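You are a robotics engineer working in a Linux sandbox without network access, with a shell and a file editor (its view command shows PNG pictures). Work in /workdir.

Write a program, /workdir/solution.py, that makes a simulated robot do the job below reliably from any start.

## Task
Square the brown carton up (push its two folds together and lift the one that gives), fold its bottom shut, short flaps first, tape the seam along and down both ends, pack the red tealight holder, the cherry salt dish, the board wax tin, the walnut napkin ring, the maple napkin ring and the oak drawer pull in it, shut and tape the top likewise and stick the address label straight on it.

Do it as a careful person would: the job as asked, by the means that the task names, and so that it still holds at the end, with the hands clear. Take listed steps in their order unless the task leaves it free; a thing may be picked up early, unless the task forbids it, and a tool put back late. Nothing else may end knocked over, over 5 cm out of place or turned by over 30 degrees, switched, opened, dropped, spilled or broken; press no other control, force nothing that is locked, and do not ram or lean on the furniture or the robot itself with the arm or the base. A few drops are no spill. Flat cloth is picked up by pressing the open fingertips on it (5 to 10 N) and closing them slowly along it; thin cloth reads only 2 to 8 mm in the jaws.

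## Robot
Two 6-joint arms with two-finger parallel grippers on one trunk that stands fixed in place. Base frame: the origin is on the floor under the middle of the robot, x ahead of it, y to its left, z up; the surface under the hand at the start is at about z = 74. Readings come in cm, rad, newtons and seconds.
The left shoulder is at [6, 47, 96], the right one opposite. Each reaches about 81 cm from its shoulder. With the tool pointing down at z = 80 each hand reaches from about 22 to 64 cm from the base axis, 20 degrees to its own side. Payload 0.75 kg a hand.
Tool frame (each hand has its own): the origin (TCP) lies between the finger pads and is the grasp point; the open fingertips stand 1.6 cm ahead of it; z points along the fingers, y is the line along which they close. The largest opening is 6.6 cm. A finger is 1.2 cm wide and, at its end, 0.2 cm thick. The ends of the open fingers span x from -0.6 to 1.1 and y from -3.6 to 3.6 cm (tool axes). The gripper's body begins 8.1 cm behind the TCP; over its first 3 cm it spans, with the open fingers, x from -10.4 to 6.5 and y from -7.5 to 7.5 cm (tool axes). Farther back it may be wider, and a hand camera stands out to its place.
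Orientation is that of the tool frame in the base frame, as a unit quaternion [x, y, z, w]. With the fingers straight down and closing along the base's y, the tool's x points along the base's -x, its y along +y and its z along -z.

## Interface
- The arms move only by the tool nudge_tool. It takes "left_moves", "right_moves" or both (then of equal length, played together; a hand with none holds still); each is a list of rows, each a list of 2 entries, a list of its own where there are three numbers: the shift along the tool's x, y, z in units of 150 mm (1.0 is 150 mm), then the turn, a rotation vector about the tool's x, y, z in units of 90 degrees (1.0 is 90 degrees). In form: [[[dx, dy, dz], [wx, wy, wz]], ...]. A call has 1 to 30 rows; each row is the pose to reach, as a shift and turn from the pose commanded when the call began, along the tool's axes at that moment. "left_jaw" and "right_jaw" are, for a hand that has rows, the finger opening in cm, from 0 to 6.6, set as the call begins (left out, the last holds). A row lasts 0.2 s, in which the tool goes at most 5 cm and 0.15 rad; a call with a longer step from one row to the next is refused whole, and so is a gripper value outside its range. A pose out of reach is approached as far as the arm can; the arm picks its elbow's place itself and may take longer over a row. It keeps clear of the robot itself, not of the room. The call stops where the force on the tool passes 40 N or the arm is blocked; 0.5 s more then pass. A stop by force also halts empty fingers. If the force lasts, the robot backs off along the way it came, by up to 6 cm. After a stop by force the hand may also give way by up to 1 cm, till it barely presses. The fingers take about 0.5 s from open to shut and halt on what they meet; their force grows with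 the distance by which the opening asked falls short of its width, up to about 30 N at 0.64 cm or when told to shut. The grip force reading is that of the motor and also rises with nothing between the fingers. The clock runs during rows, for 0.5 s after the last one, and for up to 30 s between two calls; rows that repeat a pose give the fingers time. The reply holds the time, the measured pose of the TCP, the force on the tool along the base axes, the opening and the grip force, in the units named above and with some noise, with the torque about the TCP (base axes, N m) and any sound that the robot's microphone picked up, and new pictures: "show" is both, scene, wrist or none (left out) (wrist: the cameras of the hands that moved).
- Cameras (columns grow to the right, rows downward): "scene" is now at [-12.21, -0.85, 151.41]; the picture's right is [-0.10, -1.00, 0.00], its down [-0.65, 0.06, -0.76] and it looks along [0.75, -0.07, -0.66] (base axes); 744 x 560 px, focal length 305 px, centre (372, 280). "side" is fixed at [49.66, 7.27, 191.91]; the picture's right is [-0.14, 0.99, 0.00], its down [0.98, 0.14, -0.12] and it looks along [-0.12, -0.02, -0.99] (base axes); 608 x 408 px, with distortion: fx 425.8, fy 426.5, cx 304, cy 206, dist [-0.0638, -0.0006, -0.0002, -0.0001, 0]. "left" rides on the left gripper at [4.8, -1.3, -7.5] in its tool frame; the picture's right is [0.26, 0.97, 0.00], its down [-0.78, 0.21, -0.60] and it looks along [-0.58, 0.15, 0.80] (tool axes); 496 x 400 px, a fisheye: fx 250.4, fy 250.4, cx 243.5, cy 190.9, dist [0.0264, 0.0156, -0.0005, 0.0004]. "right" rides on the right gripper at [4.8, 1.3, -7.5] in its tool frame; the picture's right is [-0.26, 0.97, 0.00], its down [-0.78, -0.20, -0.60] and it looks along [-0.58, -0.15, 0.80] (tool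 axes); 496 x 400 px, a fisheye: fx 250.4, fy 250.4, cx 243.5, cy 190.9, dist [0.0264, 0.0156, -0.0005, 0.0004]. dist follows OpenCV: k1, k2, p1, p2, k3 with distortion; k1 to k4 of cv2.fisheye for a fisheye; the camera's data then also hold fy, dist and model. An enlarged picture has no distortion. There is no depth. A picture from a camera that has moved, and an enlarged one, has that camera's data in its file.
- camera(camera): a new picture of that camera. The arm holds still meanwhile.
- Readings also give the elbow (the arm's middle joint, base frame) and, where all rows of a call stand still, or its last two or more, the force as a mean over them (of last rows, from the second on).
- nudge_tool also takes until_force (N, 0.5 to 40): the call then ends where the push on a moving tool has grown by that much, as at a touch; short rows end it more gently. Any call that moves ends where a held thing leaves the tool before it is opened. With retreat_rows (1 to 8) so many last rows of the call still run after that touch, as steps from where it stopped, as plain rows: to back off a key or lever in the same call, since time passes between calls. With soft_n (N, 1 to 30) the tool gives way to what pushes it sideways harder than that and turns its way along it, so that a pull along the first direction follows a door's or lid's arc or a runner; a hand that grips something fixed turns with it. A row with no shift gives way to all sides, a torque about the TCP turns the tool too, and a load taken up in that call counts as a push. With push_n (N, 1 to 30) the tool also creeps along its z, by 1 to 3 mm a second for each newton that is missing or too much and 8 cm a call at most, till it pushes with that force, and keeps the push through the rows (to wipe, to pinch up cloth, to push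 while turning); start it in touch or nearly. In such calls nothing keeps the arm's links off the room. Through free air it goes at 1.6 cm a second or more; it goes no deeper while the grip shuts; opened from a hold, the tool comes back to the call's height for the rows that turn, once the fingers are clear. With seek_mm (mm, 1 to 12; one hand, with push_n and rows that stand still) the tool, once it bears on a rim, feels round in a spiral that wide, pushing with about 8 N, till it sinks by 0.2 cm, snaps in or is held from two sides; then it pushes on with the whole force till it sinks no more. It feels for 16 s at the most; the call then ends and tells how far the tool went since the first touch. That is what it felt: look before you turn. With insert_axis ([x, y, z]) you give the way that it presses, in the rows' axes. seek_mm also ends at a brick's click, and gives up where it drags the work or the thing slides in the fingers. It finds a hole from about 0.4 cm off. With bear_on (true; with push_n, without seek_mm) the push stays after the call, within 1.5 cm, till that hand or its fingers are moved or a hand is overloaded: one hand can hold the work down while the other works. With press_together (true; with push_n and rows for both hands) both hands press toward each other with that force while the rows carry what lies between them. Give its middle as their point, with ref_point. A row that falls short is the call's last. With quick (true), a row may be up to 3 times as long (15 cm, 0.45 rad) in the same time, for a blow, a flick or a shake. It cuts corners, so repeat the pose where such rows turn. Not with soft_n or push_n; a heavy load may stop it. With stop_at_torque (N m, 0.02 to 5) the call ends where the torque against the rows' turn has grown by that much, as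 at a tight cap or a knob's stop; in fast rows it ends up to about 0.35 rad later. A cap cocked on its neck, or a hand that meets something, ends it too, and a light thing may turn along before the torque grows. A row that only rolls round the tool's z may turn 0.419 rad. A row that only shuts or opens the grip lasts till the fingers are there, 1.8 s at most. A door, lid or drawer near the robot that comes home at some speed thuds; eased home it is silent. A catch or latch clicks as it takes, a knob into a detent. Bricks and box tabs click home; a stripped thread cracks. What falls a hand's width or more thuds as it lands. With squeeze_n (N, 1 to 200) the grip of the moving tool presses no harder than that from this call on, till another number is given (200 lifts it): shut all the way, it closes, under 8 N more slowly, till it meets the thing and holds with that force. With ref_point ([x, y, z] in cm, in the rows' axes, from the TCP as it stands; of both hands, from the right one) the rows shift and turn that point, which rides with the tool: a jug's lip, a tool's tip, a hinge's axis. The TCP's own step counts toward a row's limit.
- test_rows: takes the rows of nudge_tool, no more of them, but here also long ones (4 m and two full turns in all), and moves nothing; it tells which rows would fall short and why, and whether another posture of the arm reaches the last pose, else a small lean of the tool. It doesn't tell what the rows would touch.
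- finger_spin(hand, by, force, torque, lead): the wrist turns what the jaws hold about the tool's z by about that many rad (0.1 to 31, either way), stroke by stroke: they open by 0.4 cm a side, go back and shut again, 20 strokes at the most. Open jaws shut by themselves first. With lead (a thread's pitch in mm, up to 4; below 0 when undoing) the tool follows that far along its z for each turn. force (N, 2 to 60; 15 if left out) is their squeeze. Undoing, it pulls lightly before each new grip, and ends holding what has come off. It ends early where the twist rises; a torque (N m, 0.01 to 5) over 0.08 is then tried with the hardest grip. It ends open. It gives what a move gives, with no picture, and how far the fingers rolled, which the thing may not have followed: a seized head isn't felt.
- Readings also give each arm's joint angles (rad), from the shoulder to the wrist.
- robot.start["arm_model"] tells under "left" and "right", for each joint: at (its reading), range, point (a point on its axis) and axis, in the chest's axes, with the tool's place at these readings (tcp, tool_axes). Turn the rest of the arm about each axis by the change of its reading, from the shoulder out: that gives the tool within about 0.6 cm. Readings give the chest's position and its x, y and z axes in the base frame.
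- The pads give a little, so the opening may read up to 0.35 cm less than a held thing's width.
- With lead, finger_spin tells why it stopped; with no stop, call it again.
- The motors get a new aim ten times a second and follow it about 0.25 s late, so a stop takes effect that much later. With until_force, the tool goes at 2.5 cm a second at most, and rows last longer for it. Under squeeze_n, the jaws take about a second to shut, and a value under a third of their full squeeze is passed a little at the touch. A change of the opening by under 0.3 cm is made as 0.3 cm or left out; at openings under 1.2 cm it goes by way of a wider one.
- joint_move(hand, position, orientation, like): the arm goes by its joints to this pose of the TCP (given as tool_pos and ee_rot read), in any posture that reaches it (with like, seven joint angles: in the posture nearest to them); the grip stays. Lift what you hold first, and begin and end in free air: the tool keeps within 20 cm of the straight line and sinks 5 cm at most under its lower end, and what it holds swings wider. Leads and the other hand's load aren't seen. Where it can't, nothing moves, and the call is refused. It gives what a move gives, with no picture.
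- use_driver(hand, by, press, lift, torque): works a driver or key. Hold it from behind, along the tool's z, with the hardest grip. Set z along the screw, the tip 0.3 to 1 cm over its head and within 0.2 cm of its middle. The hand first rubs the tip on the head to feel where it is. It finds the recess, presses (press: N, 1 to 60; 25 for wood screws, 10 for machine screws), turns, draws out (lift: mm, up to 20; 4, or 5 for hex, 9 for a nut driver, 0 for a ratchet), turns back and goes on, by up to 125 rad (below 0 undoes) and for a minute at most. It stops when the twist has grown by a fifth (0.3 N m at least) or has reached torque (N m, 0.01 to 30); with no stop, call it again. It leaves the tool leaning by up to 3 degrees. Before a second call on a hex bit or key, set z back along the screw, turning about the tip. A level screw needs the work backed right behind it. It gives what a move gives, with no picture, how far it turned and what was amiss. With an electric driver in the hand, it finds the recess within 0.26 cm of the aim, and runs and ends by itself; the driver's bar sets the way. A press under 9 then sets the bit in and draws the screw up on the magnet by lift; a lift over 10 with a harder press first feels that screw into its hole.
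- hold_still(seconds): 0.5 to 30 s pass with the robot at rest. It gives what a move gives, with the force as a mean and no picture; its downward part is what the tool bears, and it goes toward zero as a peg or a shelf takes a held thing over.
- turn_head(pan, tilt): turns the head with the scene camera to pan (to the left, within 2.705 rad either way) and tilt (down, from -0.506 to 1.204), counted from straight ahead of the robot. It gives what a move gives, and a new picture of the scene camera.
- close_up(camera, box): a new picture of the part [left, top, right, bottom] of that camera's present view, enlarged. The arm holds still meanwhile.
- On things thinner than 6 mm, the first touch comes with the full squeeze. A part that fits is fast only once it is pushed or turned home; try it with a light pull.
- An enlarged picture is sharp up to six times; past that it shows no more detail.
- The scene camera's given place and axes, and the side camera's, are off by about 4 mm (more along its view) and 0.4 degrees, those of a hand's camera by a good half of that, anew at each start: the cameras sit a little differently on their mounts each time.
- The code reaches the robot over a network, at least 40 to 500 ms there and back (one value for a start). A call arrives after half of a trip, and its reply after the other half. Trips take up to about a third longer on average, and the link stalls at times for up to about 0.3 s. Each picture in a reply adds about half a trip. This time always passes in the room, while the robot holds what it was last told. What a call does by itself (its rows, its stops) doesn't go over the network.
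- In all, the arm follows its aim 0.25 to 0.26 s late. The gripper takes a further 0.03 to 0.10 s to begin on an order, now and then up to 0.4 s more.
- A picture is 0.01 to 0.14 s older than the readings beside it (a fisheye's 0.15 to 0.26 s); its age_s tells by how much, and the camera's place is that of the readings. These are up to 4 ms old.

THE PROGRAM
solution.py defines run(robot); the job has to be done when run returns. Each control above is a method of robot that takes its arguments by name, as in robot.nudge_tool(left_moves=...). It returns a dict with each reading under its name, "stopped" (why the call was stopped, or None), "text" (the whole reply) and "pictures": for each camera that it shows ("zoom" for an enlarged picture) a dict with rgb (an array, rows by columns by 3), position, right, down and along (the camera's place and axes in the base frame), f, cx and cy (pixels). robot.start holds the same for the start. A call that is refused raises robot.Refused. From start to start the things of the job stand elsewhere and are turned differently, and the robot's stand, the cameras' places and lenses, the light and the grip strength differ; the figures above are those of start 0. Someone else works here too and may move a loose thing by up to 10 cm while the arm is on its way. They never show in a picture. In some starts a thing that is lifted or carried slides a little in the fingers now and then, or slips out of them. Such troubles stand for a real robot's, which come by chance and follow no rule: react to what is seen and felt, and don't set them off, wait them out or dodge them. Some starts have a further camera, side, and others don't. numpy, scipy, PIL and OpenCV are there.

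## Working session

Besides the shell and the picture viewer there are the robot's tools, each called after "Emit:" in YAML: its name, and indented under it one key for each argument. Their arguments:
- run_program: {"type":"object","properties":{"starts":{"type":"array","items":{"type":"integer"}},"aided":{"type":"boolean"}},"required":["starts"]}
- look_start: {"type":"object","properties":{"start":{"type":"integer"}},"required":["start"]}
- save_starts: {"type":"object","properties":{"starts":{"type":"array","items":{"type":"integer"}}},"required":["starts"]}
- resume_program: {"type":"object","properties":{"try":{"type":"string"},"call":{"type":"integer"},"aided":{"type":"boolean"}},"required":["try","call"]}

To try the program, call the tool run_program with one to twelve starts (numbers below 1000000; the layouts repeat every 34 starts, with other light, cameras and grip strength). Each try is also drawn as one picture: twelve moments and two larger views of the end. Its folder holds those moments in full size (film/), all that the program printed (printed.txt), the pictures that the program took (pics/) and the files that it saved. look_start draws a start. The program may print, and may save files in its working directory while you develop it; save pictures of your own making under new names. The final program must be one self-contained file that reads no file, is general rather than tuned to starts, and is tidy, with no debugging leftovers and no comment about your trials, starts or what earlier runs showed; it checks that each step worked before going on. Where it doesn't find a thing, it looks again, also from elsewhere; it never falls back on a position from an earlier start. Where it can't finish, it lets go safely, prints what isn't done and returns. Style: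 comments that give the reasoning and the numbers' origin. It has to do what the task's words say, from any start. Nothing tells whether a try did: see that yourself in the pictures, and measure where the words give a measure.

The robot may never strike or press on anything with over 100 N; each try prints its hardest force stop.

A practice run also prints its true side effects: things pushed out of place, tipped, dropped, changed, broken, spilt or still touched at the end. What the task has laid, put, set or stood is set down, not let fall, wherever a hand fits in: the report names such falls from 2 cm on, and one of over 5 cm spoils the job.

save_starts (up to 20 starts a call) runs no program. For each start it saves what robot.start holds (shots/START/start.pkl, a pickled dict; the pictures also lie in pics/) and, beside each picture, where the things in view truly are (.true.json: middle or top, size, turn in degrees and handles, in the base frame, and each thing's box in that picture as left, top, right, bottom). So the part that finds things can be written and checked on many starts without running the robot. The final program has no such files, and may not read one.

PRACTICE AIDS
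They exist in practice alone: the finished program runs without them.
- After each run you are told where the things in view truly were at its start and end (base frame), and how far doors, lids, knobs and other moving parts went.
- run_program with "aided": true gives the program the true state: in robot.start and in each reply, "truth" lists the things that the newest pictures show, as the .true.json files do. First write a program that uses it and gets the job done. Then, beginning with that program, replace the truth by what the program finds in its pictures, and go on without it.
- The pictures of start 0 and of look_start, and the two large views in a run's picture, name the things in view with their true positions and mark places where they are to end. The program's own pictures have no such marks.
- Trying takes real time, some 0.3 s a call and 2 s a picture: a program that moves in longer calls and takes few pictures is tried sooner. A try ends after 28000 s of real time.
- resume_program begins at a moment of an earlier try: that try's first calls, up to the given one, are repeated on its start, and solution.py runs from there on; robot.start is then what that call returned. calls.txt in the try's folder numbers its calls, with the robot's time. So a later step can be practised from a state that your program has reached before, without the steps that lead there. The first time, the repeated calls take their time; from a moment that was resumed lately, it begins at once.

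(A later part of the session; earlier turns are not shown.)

Emit:
run_program:
  starts: [0,5,6,11]
  aided: true

```text
start 0: the program ran to its end; ended at 198 s after 103 calls; force stops 0; side effects: none; picture: runs/071_start0/film.png
truly, at the start (base frame, cm): brown carton middle [39.8, 10.6, 74.2], turned -98.0 degrees; red tealight holder middle [53.3, 31.2, 76.9], turned 126.0 degrees; brown carton inside top [35.4, 11.3, 82.3], turned -98.0 degrees; cherry salt dish middle [62.1, 48.6, 76.7], turned 126.0 degrees; board wax tin middle [48.1, 38.3, 76.3], turned 126.0 degrees; walnut napkin ring middle [67.3, 41.5, 76.7], turned 126.0 degrees; maple napkin ring middle [55.1, 43.5, 76.7], turned 126.0 degrees; oak drawer pull middle [60.3, 36.3, 76.9], turned 126.0 degrees; address label middle [55.0, -46.5, 81.5], turned -88.0 degrees; brown carton back bottom flap middle [28.6, -3.9, 75.1], turned to 0.0 degrees (shut 90.0, open 0.0); brown carton back wall middle [37.6, -5.2, 75.1], turned to 178.0 degrees (shut 90.0, open 0.0); brown carton front bottom flap middle [30.8, 11.9, 74.2], turned to 0.0 degrees (shut 90.0, open 0.0); brown carton left bottom flap middle [31.6, 14.8, 74.8], turned to 0.0 degrees (shut 90.0, open 0.0); brown carton left wall middle [40.3, 13.6, 74.8], turned to 2.0 degrees (shut 90.0, open 0.0); brown carton back top flap middle [46.7, -6.5, 75.1], turned to 0.0 degrees (shut 90.0, open 0.0); brown carton front top flap middle [48.9, 9.4, 74.2], turned to 0.0 degrees (shut 90.0, open 0.0)
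truly, at the end (base frame, cm): brown carton middle [39.0, 11.5, 74.2], turned -99.0 degrees; red tealight holder middle [53.3, 31.2, 76.9], turned 126.0 degrees; brown carton inside top [34.6, 12.1, 82.3], turned -99.0 degrees; cherry salt dish middle [62.1, 48.6, 76.7], turned 126.0 degrees; board wax tin middle [48.1, 38.3, 76.3], turned 126.0 degrees; walnut napkin ring middle [67.3, 41.5, 76.7], turned 126.0 degrees; maple napkin ring middle [55.1, 43.5, 76.7], turned 126.0 degrees; oak drawer pull middle [60.3, 36.3, 76.9], turned 126.0 degrees; address label middle [55.0, -46.5, 81.5], turned -88.0 degrees; red tape gun middle [43.5, -27.6, 76.9], turned 5.0 degrees; brown carton left bottom flap middle [30.9, 15.8, 74.8], turned to 0.3 degrees (shut 90.0, open 0.0); label feeder middle [58.3, -46.4, 77.7], turned -88.0 degrees; brown carton front bottom flap middle [30.0, 12.9, 74.2], turned to 0.0 degrees (shut 90.0, open 0.0); brown carton left wall middle [39.5, 14.4, 74.8], turned to 2.0 degrees (shut 90.0, open 0.0); order board middle [57.7, 39.9, 74.6], turned 126.0 degrees
truly, parts that move: brown carton back bottom flap turns from 90 (shut) to 0 (open) degrees: 0 at the start, 0 to 0 on the way, 0 at the end; brown carton back wall turns from 90 (shut) to 0 (open) degrees: 178 at the start, 178 to 178 on the way, 178 at the end; brown carton front bottom flap turns from 90 (shut) to 0 (open) degrees: 0 at the start, 0 to 0 on the way, 0 at the end; brown carton left bottom flap turns from 90 (shut) to 0 (open) degrees: 0 at the start, 0 to 0.4 on the way, 0.3 at the end; brown carton left wall turns from 90 (shut) to 0 (open) degrees: 2 at the start, 2 to 2 on the way, 2 at the end; brown carton back top flap turns from 90 (shut) to 0 (open) degrees: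 0 at the start, 0 to 0 on the way, 0 at the end; brown carton front top flap turns from 90 (shut) to 0 (open) degrees: 0 at the start, 0 to 0 on the way, 0 at the end; brown carton left top flap turns from 90 (shut) to 0 (open) degrees: 0 at the start, 0 to 0 on the way, 0 at the end

start 5: the program ran to its end; ended at 183 s after 89 calls; force stops 1, the hardest at 40 N; side effects: none; picture: runs/071_start5/film.png
truly, at the start (base frame, cm): brown carton middle [42.3, 10.5, 74.2], turned -74.0 degrees; red tealight holder middle [46.3, 31.6, 76.9], turned 86.0 degrees; brown carton inside top [38.0, 9.3, 82.3], turned -74.0 degrees; cherry salt dish middle [64.3, 39.1, 76.7], turned 86.0 degrees; board wax tin middle [47.0, 40.4, 76.3], turned 86.0 degrees; walnut napkin ring middle [63.6, 30.3, 76.7], turned 86.0 degrees; maple napkin ring middle [55.6, 39.7, 76.7], turned 86.0 degrees; oak drawer pull middle [55.0, 31.0, 76.9], turned 86.0 degrees; address label middle [51.6, -45.1, 81.5], turned -105.0 degrees; brown carton back bottom flap middle [38.0, -7.4, 75.1], turned to 0.0 degrees (shut 90.0, open 0.0); brown carton front bottom flap middle [33.6, 8.0, 74.2], turned to 0.0 degrees (shut 90.0, open 0.0); brown carton left wall middle [41.5, 13.4, 74.8], turned to 2.0 degrees (shut 90.0, open 0.0); brown carton left bottom flap middle [33.1, 11.0, 74.8], turned to 0.0 degrees (shut 90.0, open 0.0); brown carton left top flap middle [49.9, 15.9, 74.8], turned to 0.0 degrees (shut 90.0, open 0.0); order board middle [55.3, 35.3, 74.6], turned 86.0 degrees; brown carton back wall middle [46.8, -4.8, 75.1], turned to 178.0 degrees (shut 90.0, open 0.0)
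truly, at the end (base frame, cm): brown carton middle [39.3, 13.2, 74.2], turned -78.0 degrees; red tealight holder middle [46.3, 31.6, 76.9], turned 86.0 degrees; brown carton inside top [34.9, 12.3, 82.3], turned -78.0 degrees; cherry salt dish middle [64.3, 39.1, 76.7], turned 86.0 degrees; board wax tin middle [47.0, 40.4, 76.3], turned 86.0 degrees; walnut napkin ring middle [63.6, 30.3, 76.7], turned 86.0 degrees; maple napkin ring middle [55.6, 39.7, 76.7], turned 86.0 degrees; oak drawer pull middle [55.0, 31.0, 76.9], turned 86.0 degrees; address label middle [51.6, -45.1, 81.5], turned -105.0 degrees; brown carton left wall middle [38.6, 16.2, 74.8], turned to 2.0 degrees (shut 90.0, open 0.0); brown carton right wall middle [43.4, -5.3, 74.5], turned to 2.0 degrees (shut 90.0, open 0.0); brown carton left bottom flap middle [30.1, 14.3, 74.8], turned to 0.4 degrees (shut 90.0, open 0.0); brown carton right bottom flap middle [34.8, -7.2, 74.5], turned to -0.0 degrees (shut 90.0, open 0.0); brown carton back wall middle [42.7, -2.4, 75.1], turned to 178.0 degrees (shut 90.0, open 0.0); brown carton front bottom flap middle [30.4, 11.3, 74.2], turned to -0.0 degrees (shut 90.0, open 0.0); brown carton back bottom flap middle [33.8, -4.3, 75.1], turned to 0.0 degrees (shut 90.0, open 0.0)
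truly, parts that move: brown carton back bottom flap turns from 90 (shut) to 0 (open) degrees: 0 at the start, 0 to 0 on the way, 0 at the end; brown carton front bottom flap turns from 90 (shut) to 0 (open) degrees: 0 at the start, 0 to 0 on the way, -0 at the end; brown carton left wall turns from 90 (shut) to 0 (open) degrees: 2 at the start, 2 to 2 on the way, 2 at the end; brown carton left bottom flap turns from 90 (shut) to 0 (open) degrees: 0 at the start, 0 to 0.4 on the way, 0.4 at the end; brown carton left top flap turns from 90 (shut) to 0 (open) degrees: 0 at the start, 0 to 0 on the way, 0 at the end; brown carton back wall turns from 90 (shut) to 0 (open) degrees: 178 at the start, 178 to 178 on the way, 178 at the end; brown carton front top flap turns from 90 (shut) to 0 (open) degrees: 0 at the start, 0 to 0 on the way, 0 at the end; brown carton back top flap turns from 90 (shut) to 0 (open) degrees: 0 at the start, 0 to 0 on the way, 0 at the end

start 6: the program ran to its end; ended at 185 s after 98 calls; force stops 0; side effects: none; picture: runs/071_start6/film.png
truly, at the start (base frame, cm): red tealight holder middle [29.4, 48.3, 76.9], turned 10.0 degrees; brown carton inside top [39.2, 7.9, 82.3], turned -82.0 degrees; cherry salt dish middle [41.3, 32.8, 76.7], turned 10.0 degrees; board wax tin middle [38.1, 49.9, 76.3], turned 10.0 degrees; walnut napkin ring middle [32.6, 31.2, 76.7], turned 10.0 degrees; maple napkin ring middle [39.7, 41.3, 76.7], turned 10.0 degrees; oak drawer pull middle [31.0, 39.7, 76.9], turned 10.0 degrees; address label middle [49.2, -48.1, 81.5], turned -87.0 degrees; brown carton front bottom flap middle [34.6, 7.2, 74.2], turned to 0.0 degrees (shut 90.0, open 0.0); brown carton left bottom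 flap middle [34.6, 10.3, 74.8], turned to 0.0 degrees (shut 90.0, open 0.0); brown carton back bottom flap middle [36.7, -8.6, 75.1], turned to 0.0 degrees (shut 90.0, open 0.0); brown carton left wall middle [43.2, 11.4, 74.8], turned to 2.0 degrees (shut 90.0, open 0.0); order board middle [35.4, 40.5, 74.6], turned 10.0 degrees; brown carton back wall middle [45.8, -7.4, 75.1], turned to 178.0 degrees (shut 90.0, open 0.0); brown carton left top flap middle [51.9, 12.6, 74.8], turned to 0.0 degrees (shut 90.0, open 0.0); brown carton front top flap middle [52.7, 9.7, 74.2], turned to 0.0 degrees (shut 90.0, open 0.0)
truly, at the end (base frame, cm): red tealight holder middle [29.4, 48.3, 76.9], turned 10.0 degrees; brown carton inside top [43.5, 12.8, 82.3], turned -99.0 degrees; cherry salt dish middle [41.3, 32.8, 76.7], turned 10.0 degrees; board wax tin middle [38.1, 49.9, 76.3], turned 10.0 degrees; walnut napkin ring middle [32.6, 31.2, 76.7], turned 10.0 degrees; maple napkin ring middle [39.7, 41.3, 76.7], turned 10.0 degrees; oak drawer pull middle [31.0, 39.7, 76.9], turned 10.0 degrees; address label middle [49.2, -48.1, 81.5], turned -87.0 degrees; order board middle [35.4, 40.5, 74.6], turned 10.0 degrees; red tape gun middle [44.2, -31.2, 76.9], turned -9.0 degrees; label feeder middle [52.5, -47.9, 77.7], turned -87.0 degrees; brown carton left bottom flap middle [39.8, 16.5, 74.8], turned to 0.3 degrees (shut 90.0, open 0.0); brown carton front bottom flap middle [38.9, 13.6, 74.2], turned to 0.0 degrees (shut 90.0, open 0.0)
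truly, parts that move: brown carton front bottom flap turns from 90 (shut) to 0 (open) degrees: 0 at the start, 0 to 0 on the way, 0 at the end; brown carton left bottom flap turns from 90 (shut) to 0 (open) degrees: 0 at the start, 0 to 0.4 on the way, 0.3 at the end; brown carton back bottom flap turns from 90 (shut) to 0 (open) degrees: 0 at the start, 0 to 0 on the way, 0 at the end; brown carton left wall turns from 90 (shut) to 0 (open) degrees: 2 at the start, 2 to 2 on the way, 2 at the end; brown carton back wall turns from 90 (shut) to 0 (open) degrees: 178 at the start, 178 to 178 on the way, 178 at the end; brown carton left top flap turns from 90 (shut) to 0 (open) degrees: 0 at the start, 0 to 0 on the way, 0 at the end; brown carton front top flap turns from 90 (shut) to 0 (open) degrees: 0 at the start, 0 to 0 on the way, 0 at the end; brown carton right bottom flap turns from 90 (shut) to 0 (open) degrees: -0 at the start, -0 to -0 on the way, -0 at the end

start 11: the program ran to its end; ended at 163 s after 88 calls; force stops 0; side effects: none; picture: runs/071_start11/film.png
truly, at the start (base frame, cm): brown carton middle [47.0, 6.0, 74.2], turned -89.0 degrees; red tealight holder middle [49.2, 26.8, 76.9], turned 123.0 degrees; brown carton inside top [42.5, 5.9, 82.3], turned -89.0 degrees; cherry salt dish middle [59.0, 43.6, 76.7], turned 123.0 degrees; board wax tin middle [44.4, 34.1, 76.3], turned 123.0 degrees; walnut napkin ring middle [63.8, 36.3, 76.7], turned 123.0 degrees; maple napkin ring middle [51.7, 38.9, 76.7], turned 123.0 degrees; oak drawer pull middle [56.5, 31.5, 76.9], turned 123.0 degrees; address label middle [43.1, -50.2, 81.5], turned -58.0 degrees; brown carton front bottom flap middle [37.9,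 5.8, 74.2], turned to 0.0 degrees (shut 90.0, open 0.0); brown carton left bottom flap middle [38.2, 8.9, 74.8], turned to 0.0 degrees (shut 90.0, open 0.0); brown carton back bottom flap middle [38.1, -10.1, 75.1], turned to 0.0 degrees (shut 90.0, open 0.0); brown carton left wall middle [47.0, 9.0, 74.8], turned to 2.0 degrees (shut 90.0, open 0.0); brown carton back wall middle [47.2, -10.0, 75.1], turned to 178.0 degrees (shut 90.0, open 0.0); order board middle [54.1, 35.2, 74.6], turned 123.0 degrees; brown carton left top flap middle [55.7, 9.1, 74.8], turned to 0.0 degrees (shut 90.0, open 0.0)
truly, at the end (base frame, cm): brown carton middle [40.7, 12.0, 74.2], turned -115.0 degrees; red tealight holder middle [49.3, 26.8, 76.9], turned 123.0 degrees; brown carton inside top [36.6, 13.9, 82.3], turned -115.0 degrees; cherry salt dish middle [59.0, 43.7, 76.7], turned 123.0 degrees; board wax tin middle [44.4, 34.2, 76.3], turned 123.0 degrees; walnut napkin ring middle [63.8, 36.3, 76.7], turned 123.0 degrees; maple napkin ring middle [51.7, 38.9, 76.7], turned 123.0 degrees; oak drawer pull middle [56.5, 31.6, 76.9], turned 123.0 degrees; address label middle [43.1, -50.2, 81.5], turned -58.0 degrees; brown carton left wall middle [42.0, 14.7, 74.8], turned to 2.0 degrees (shut 90.0, open 0.0); brown carton right wall middle [32.5, -5.2, 74.5], turned to 2.0 degrees (shut 90.0, open 0.0); brown carton left bottom flap middle [34.1, 18.5, 74.8], turned to 0.4 degrees (shut 90.0, open 0.0); brown carton right bottom flap middle [24.6, -1.4, 74.5], turned to -0.0 degrees (shut 90.0, open 0.0); brown carton back wall middle [33.8, -2.4, 75.1], turned to 178.0 degrees (shut 90.0, open 0.0); brown carton front bottom flap middle [32.4, 15.9, 74.2], turned to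 0.0 degrees (shut 90.0, open 0.0); brown carton back bottom flap middle [25.6, 1.5, 75.1], turned to 0.0 degrees (shut 90.0, open 0.0)
truly, parts that move: brown carton front bottom flap turns from 90 (shut) to 0 (open) degrees: 0 at the start, 0 to 0 on the way, 0 at the end; brown carton left bottom flap turns from 90 (shut) to 0 (open) degrees: 0 at the start, 0 to 0.4 on the way, 0.4 at the end; brown carton back bottom flap turns from 90 (shut) to 0 (open) degrees: 0 at the start, 0 to 0 on the way, 0 at the end; brown carton left wall turns from 90 (shut) to 0 (open) degrees: 2 at the start, 2 to 2 on the way, 2 at the end; brown carton back wall turns from 90 (shut) to 0 (open) degrees: 178 at the start, 178 to 178 on the way, 178 at the end; brown carton left top flap turns from 90 (shut) to 0 (open) degrees: 0 at the start, 0 to 0 on the way, 0 at the end; brown carton front top flap turns from 90 (shut) to 0 (open) degrees: 0 at the start, 0 to 0 on the way, 0 at the end; brown carton right bottom flap turns from 90 (shut) to 0 (open) degrees: -0 at the start, -0 to -0 on the way, -0 at the end
```

```bash
cd /workdir; for r in runs/071_*; do cat $r/log.txt; echo; done
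```

```text
start 0 (27, 45)
front 23.0 card 69.0
== seen at call 59
place [ 38.55   2.84 -97.75] [-1.55  3.    1.75] -3 room 2.4
[61] pressed | C [39.8, 10.6, 74.2] yaw -98 tilt 0 lw=2
[65] dragged | C [39.6, 11.0, 74.2] yaw -98 tilt 0 lw=2
place [ 38.27   3.26 -98.  ] [-1.27  3.    2.  ] -3 room 2.2
[67] pressed | C [39.6, 11.0, 74.2] yaw -98 tilt 0 lw=2
[71] dragged | C [39.4, 11.5, 74.2] yaw -99 tilt 0 lw=2
place [ 38.02   3.73 -98.28] [-1.02  2.    2.28] -3 room 2.2
[73] pressed | C [39.4, 11.5, 74.2] yaw -99 tilt 0 lw=2
[77] dragged | C [39.2, 11.9, 74.2] yaw -99 tilt 0 lw=2
place [ 37.7    4.14 -98.62] [-0.7   2.    2.62] -3 room 2.4
[79] pressed | C [39.2, 11.9, 74.2] yaw -99 tilt 0 lw=2
[83] dragged | C [39.1, 12.2, 74.2] yaw -99 tilt 0 lw=2
touch [np.float64(-0.21), np.float64(-0.04)]
after [np.float64(-0.02), np.float64(0.02)]
  [87] near: h 1.07,1.63 span 38.22 lag [ 0.5 -0.   0.6] [0.1 0.4 0.9] F 2 2 [39.1, 12.2, 74.2] yaw -99 tilt 0 lw=2
  [88] F8 0: h 0.99,1.82 span 36.58 lag [ 0.1 -0.7  0.5] [0.2 0.7 1.1] F 7 9 [39.1, 12.3, 74.2] yaw -99 tilt 0 lw=2
  [89] arc 50: h 1.46,13.61 span 32.85 lag [ 0.1 -1.   0.6] [-0.3  0.8  1. ] F 1 0 [39.0, 11.5, 74.2] yaw -99 tilt 0 lw=2
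  [90] arc 70: h 3.24,16.36 span 28.50 lag [-0.2 -0.8  0.9] [-0.4  0.6  1. ] F 1 4 [39.0, 11.5, 74.2] yaw -99 tilt 0 lw=2
  [91] arc 80: h 3.71,16.74 span 26.59 lag [-0.1 -0.7  0.8] [-0.6  0.4  0.6] F 1 3 [39.0, 11.5, 74.2] yaw -99 tilt 0 lw=2
  [92] arc 90: h 3.63,16.18 span 24.76 lag [-0.  -0.5  0.8] [-0.8  0.1 -0.2] F 3 5 [39.0, 11.5, 74.2] yaw -99 tilt 0 lw=2
  [94] left away: h 28.70,16.22 span 54.38 lag [ 0.1 -0.   0.3] [-0.7  0.2 -0.1] F 1 3 [39.0, 11.5, 74.2] yaw -99 tilt 0 lw=2
  [95] arc 110: h 28.87,15.58 span 49.96 lag [0.1 0.  0.5] [-0.  -0.2  0.2] F 2 5 [39.0, 11.5, 74.2] yaw -99 tilt 0 lw=2
  [96] arc 130: h 28.91,13.06 span 46.13 lag [0.1 0.  0.5] [ 0.  -0.1  0.5] F 1 6 [39.0, 11.5, 74.2] yaw -99 tilt 0 lw=2
  [97] arc 140: h 28.91,11.20 span 45.00 lag [0.1 0.  0.5] [ 0.1 -0.1  0.6] F 1 6 [39.0, 11.5, 74.2] yaw -99 tilt 0 lw=2
  [100] free: h 29.00,24.60 span 56.04 lag [0.1 0.  0.6] [-0.1 -0.   0.8] F 0 1 [39.0, 11.5, 74.2] yaw -99 tilt 0
TROUBLE the carton isn't where or how it should be
[103] x | l tip=25.1,44.0,103.0 e=0.1,0.0,0.6 F=0,-1,0 w=0.0 | r tip=25.0,-44.2,102.6 e=-0.0,-0.2,0.2 F=2,0,2 w=0.0 | C [39.0, 11.5, 74.2] yaw -99 tilt 0 lw=2

start 11 (23, 52)
front 23.0 card 70.0
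== seen at call 59
place [ 47.16  -1.7  -89.27] [-10.16  12.    -0.73] -3 room 1.0
[61] pressed | C [47.0, 6.0, 74.2] yaw -89 tilt 0 lw=2
[66] dragged | C [45.8, 7.4, 74.2] yaw -90 tilt 0
place [ 45.89  -0.27 -90.23] [-7.39 11.    0.23] -3 room 1.0
[68] pressed | C [45.8, 7.4, 74.2] yaw -90 tilt 0 lw=2
[73] dragged | C [43.9, 10.0, 74.2] yaw -97 tilt 0
place [ 42.94   2.44 -97.15] [-4.44  7.    1.15] -3 room 1.0
[75] pressed | C [43.9, 10.0, 74.2] yaw -97 tilt 0 lw=2
[79] dragged | C [41.0, 11.8, 74.2] yaw -114 tilt 0 lw=2
place [  37.7     4.83 -113.99] [-0.7   3.   17.99] -3 room 1.0
[81] pressed | C [41.0, 11.8, 74.2] yaw -114 tilt 0 lw=2
[86] dragged | C [40.7, 12.0, 74.2] yaw -115 tilt 0 lw=2
  [88] right hand out of reach, approached as far as the arm can: row 4 (row 4: the arm would meet the robot's body; short by 1.3 cm and 0.0 rad)
TROUBLE a hand fell short of its way
[88] x | l tip=43.5,24.3,78.3 e=0.0,0.0,0.0 F=0,-1,1 w=0.0 | r tip=26.2,-11.5,79.9 e=0.0,0.0,0.0 F=-1,-1,2 w=0.0 | C [40.7, 12.0, 74.2] yaw -115 tilt 0 lw=2

start 5 (23, 45)
front 28.25 card 72.0
== seen at call 59
place [ 44.66   2.92 -73.75] [ -7.66   4.   -22.25] -3 room 2.5
[61] pressed | C [42.3, 10.5, 74.2] yaw -74 tilt 0 lw=2
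[66] dragged | C [41.8, 11.1, 74.2] yaw -74 tilt 0 lw=2
place [ 44.1    3.51 -74.38] [ -7.1    3.   -21.62] -3 room 2.2
[68] pressed | C [41.8, 11.1, 74.2] yaw -74 tilt 0 lw=2
[73] dragged | C [40.8, 11.9, 74.2] yaw -76 tilt 0 lw=2
place [ 42.9    4.22 -75.5 ] [ -5.9   3.  -20.5] -3 room 2.5
[75] pressed | C [40.8, 11.9, 74.2] yaw -76 tilt 0 lw=2
[80] dragged | C [40.0, 12.6, 74.2] yaw -77 tilt 0 lw=2
place [ 41.99   4.94 -76.5 ] [ -4.99   2.   -19.5 ] -3 room 2.5
[82] pressed | C [40.0, 12.6, 74.2] yaw -77 tilt 0 lw=2
[87] dragged | C [39.3, 13.2, 74.2] yaw -78 tilt 0 lw=2
  [89] stopped: stopped in row 8 (left hand): the force on the tool passed its limit at 40 N (the readings are from after the stop); the commanded pose is now the measured one
TROUBLE stopped in row 8 (left hand): the force on the tool passed its limit at 40 N (the readings are from after the stop); the commanded pose is now the measured one
[89] x | l tip=33.9,24.3,74.4 e=0.0,0.0,0.0 F=-3,3,8 w=0.12 | r tip=42.9,-14.3,74.7 e=0.0,0.0,0.0 F=3,1,-1 w=0.0 | C [39.3, 13.2, 74.2] yaw -78 tilt 0 lw=2

start 6 (31, 38)
front 23.5 card 71.0
== seen at call 59
place [ 45.04   0.75 -82.36] [ -0.54   2.   -25.64] -3 room 2.5
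[61] pressed | C [43.6, 8.5, 74.2] yaw -82 tilt 0 lw=2
[66] dragged | C [44.3, 10.2, 74.2] yaw -85 tilt 0
place [ 45.35   2.46 -85.24] [  2.15   3.   -16.76] -3 room 2.4
[68] pressed | C [44.3, 10.2, 74.2] yaw -85 tilt 0 lw=2
[72] dragged | C [44.5, 10.6, 74.2] yaw -86 tilt 0
place [ 45.45   2.8  -86.  ] [  2.05   3.   -16.  ] -3 room 2.5
[74] pressed | C [44.5, 10.6, 74.2] yaw -86 tilt 0 lw=2
[78] dragged | C [47.9, 12.6, 74.2] yaw -100 tilt 0
place [  46.9     4.89 -100.22] [0. 0. 0.] -3 room 1.8
touch [np.float64(0.23), np.float64(0.21)]
after [np.float64(0.01), np.float64(0.0)]
  [82] near: h 1.21,1.54 span 37.73 lag [ 0.4 -0.4  0.7] [0.2 0.5 0.9] F 3 4 [47.9, 12.6, 74.2] yaw -100 tilt 0 lw=2
  [83] F8 0: h 1.26,1.68 span 36.44 lag [ 0.3 -0.9  0.7] [0.2 0.7 1. ] F 4 6 [48.1, 12.7, 74.2] yaw -101 tilt 0 lw=2
  [84] arc 50: h 1.83,13.72 span 32.42 lag [-0.2 -1.3  1. ] [-0.3  0.8  1.1] F 4 0 [47.9, 12.1, 74.2] yaw -99 tilt 0 lw=2
  [85] arc 70: h 3.37,16.33 span 28.13 lag [ 0.1 -0.8  1. ] [-0.4  0.9  0.9] F 3 1 [47.9, 12.1, 74.2] yaw -99 tilt 0 lw=2
  [86] arc 80: h 3.84,16.77 span 26.23 lag [ 0.1 -0.9  1. ] [-0.5  0.6  0.6] F 1 4 [47.9, 12.1, 74.2] yaw -99 tilt 0 lw=2
  [87] arc 90: h 3.75,16.34 span 24.34 lag [ 0.2 -0.7  0.9] [-0.6  0.5 -0. ] F 3 3 [47.9, 12.1, 74.2] yaw -99 tilt 0 lw=2
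  [89] left away: h 28.71,16.35 span 53.53 lag [ 0.1 -0.2  0.3] [-0.6  0.5 -0. ] F 1 2 [47.9, 12.1, 74.2] yaw -99 tilt 0
  [90] arc 110: h 28.76,15.65 span 49.24 lag [ 0.2 -0.2  0.4] [-0.2 -0.2  0.3] F 1 6 [47.9, 12.1, 74.2] yaw -99 tilt 0 lw=2
  [91] arc 130: h 28.83,13.15 span 45.62 lag [ 0.2 -0.2  0.4] [-0.1 -0.2  0.5] F 1 5 [47.9, 12.1, 74.2] yaw -99 tilt 0 lw=2
  [92] arc 140: h 28.85,11.39 span 44.26 lag [ 0.2 -0.1  0.4] [-0.   0.1  0.8] F 1 6 [47.9, 12.1, 74.2] yaw -99 tilt 0 lw=2
  [95] free: h 29.00,24.77 span 55.32 lag [ 0.2 -0.1  0.6] [-0.3  0.1  1. ] F 2 2 [47.9, 12.1, 74.2] yaw -99 tilt 0
TROUBLE the carton isn't where or how it should be
[98] x | l tip=25.2,43.9,103.0 e=0.2,-0.1,0.6 F=1,-0,-0 w=0.0 | r tip=25.0,-44.0,102.3 e=0.0,-0.0,-0.1 F=2,0,1 w=0.0 | 
```

```bash
cd /workdir; ls dev dev/p; wc -l dev/p/*.py
```

```text
dev:
L
base.py
c1.py
c2.py
c3.py
c4.py
c5.py
c6.py
e1.py
e10.py
e11.py
e12.py
e13.py
e14.py
e15.py
e16.py
e17.py
e18.py
e19.py
e2.py
e20.py
e21.py
e22.py
e23.py
e24.py
e25.py
e26.py
e27.py
e3.py
e4.py
e5.py
e6.py
e7.py
e8.py
e9.py
fit.py
fitcal.py
fitcal2.py
fitfr.py
gen.py
lay2.py
layouts.py
lib2.py
lib3.py
lib4.py
lib5.py
lib6.py
lib7.py
mk.sh
mock.py
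mock2.py
mock3.py
p
plotlay.py
u2.py
util.py

dev/p:
a_core.py
b_sight.py
c_things.py
d_bench.py
dev.py
e_square.py
mk
x1.py
x2.py
  380 dev/p/a_core.py
  159 dev/p/b_sight.py
  352 dev/p/c_things.py
  177 dev/p/d_bench.py
   69 dev/p/dev.py
  231 dev/p/e_square.py
   25 dev/p/x1.py
    8 dev/p/x2.py
 1401 total
```

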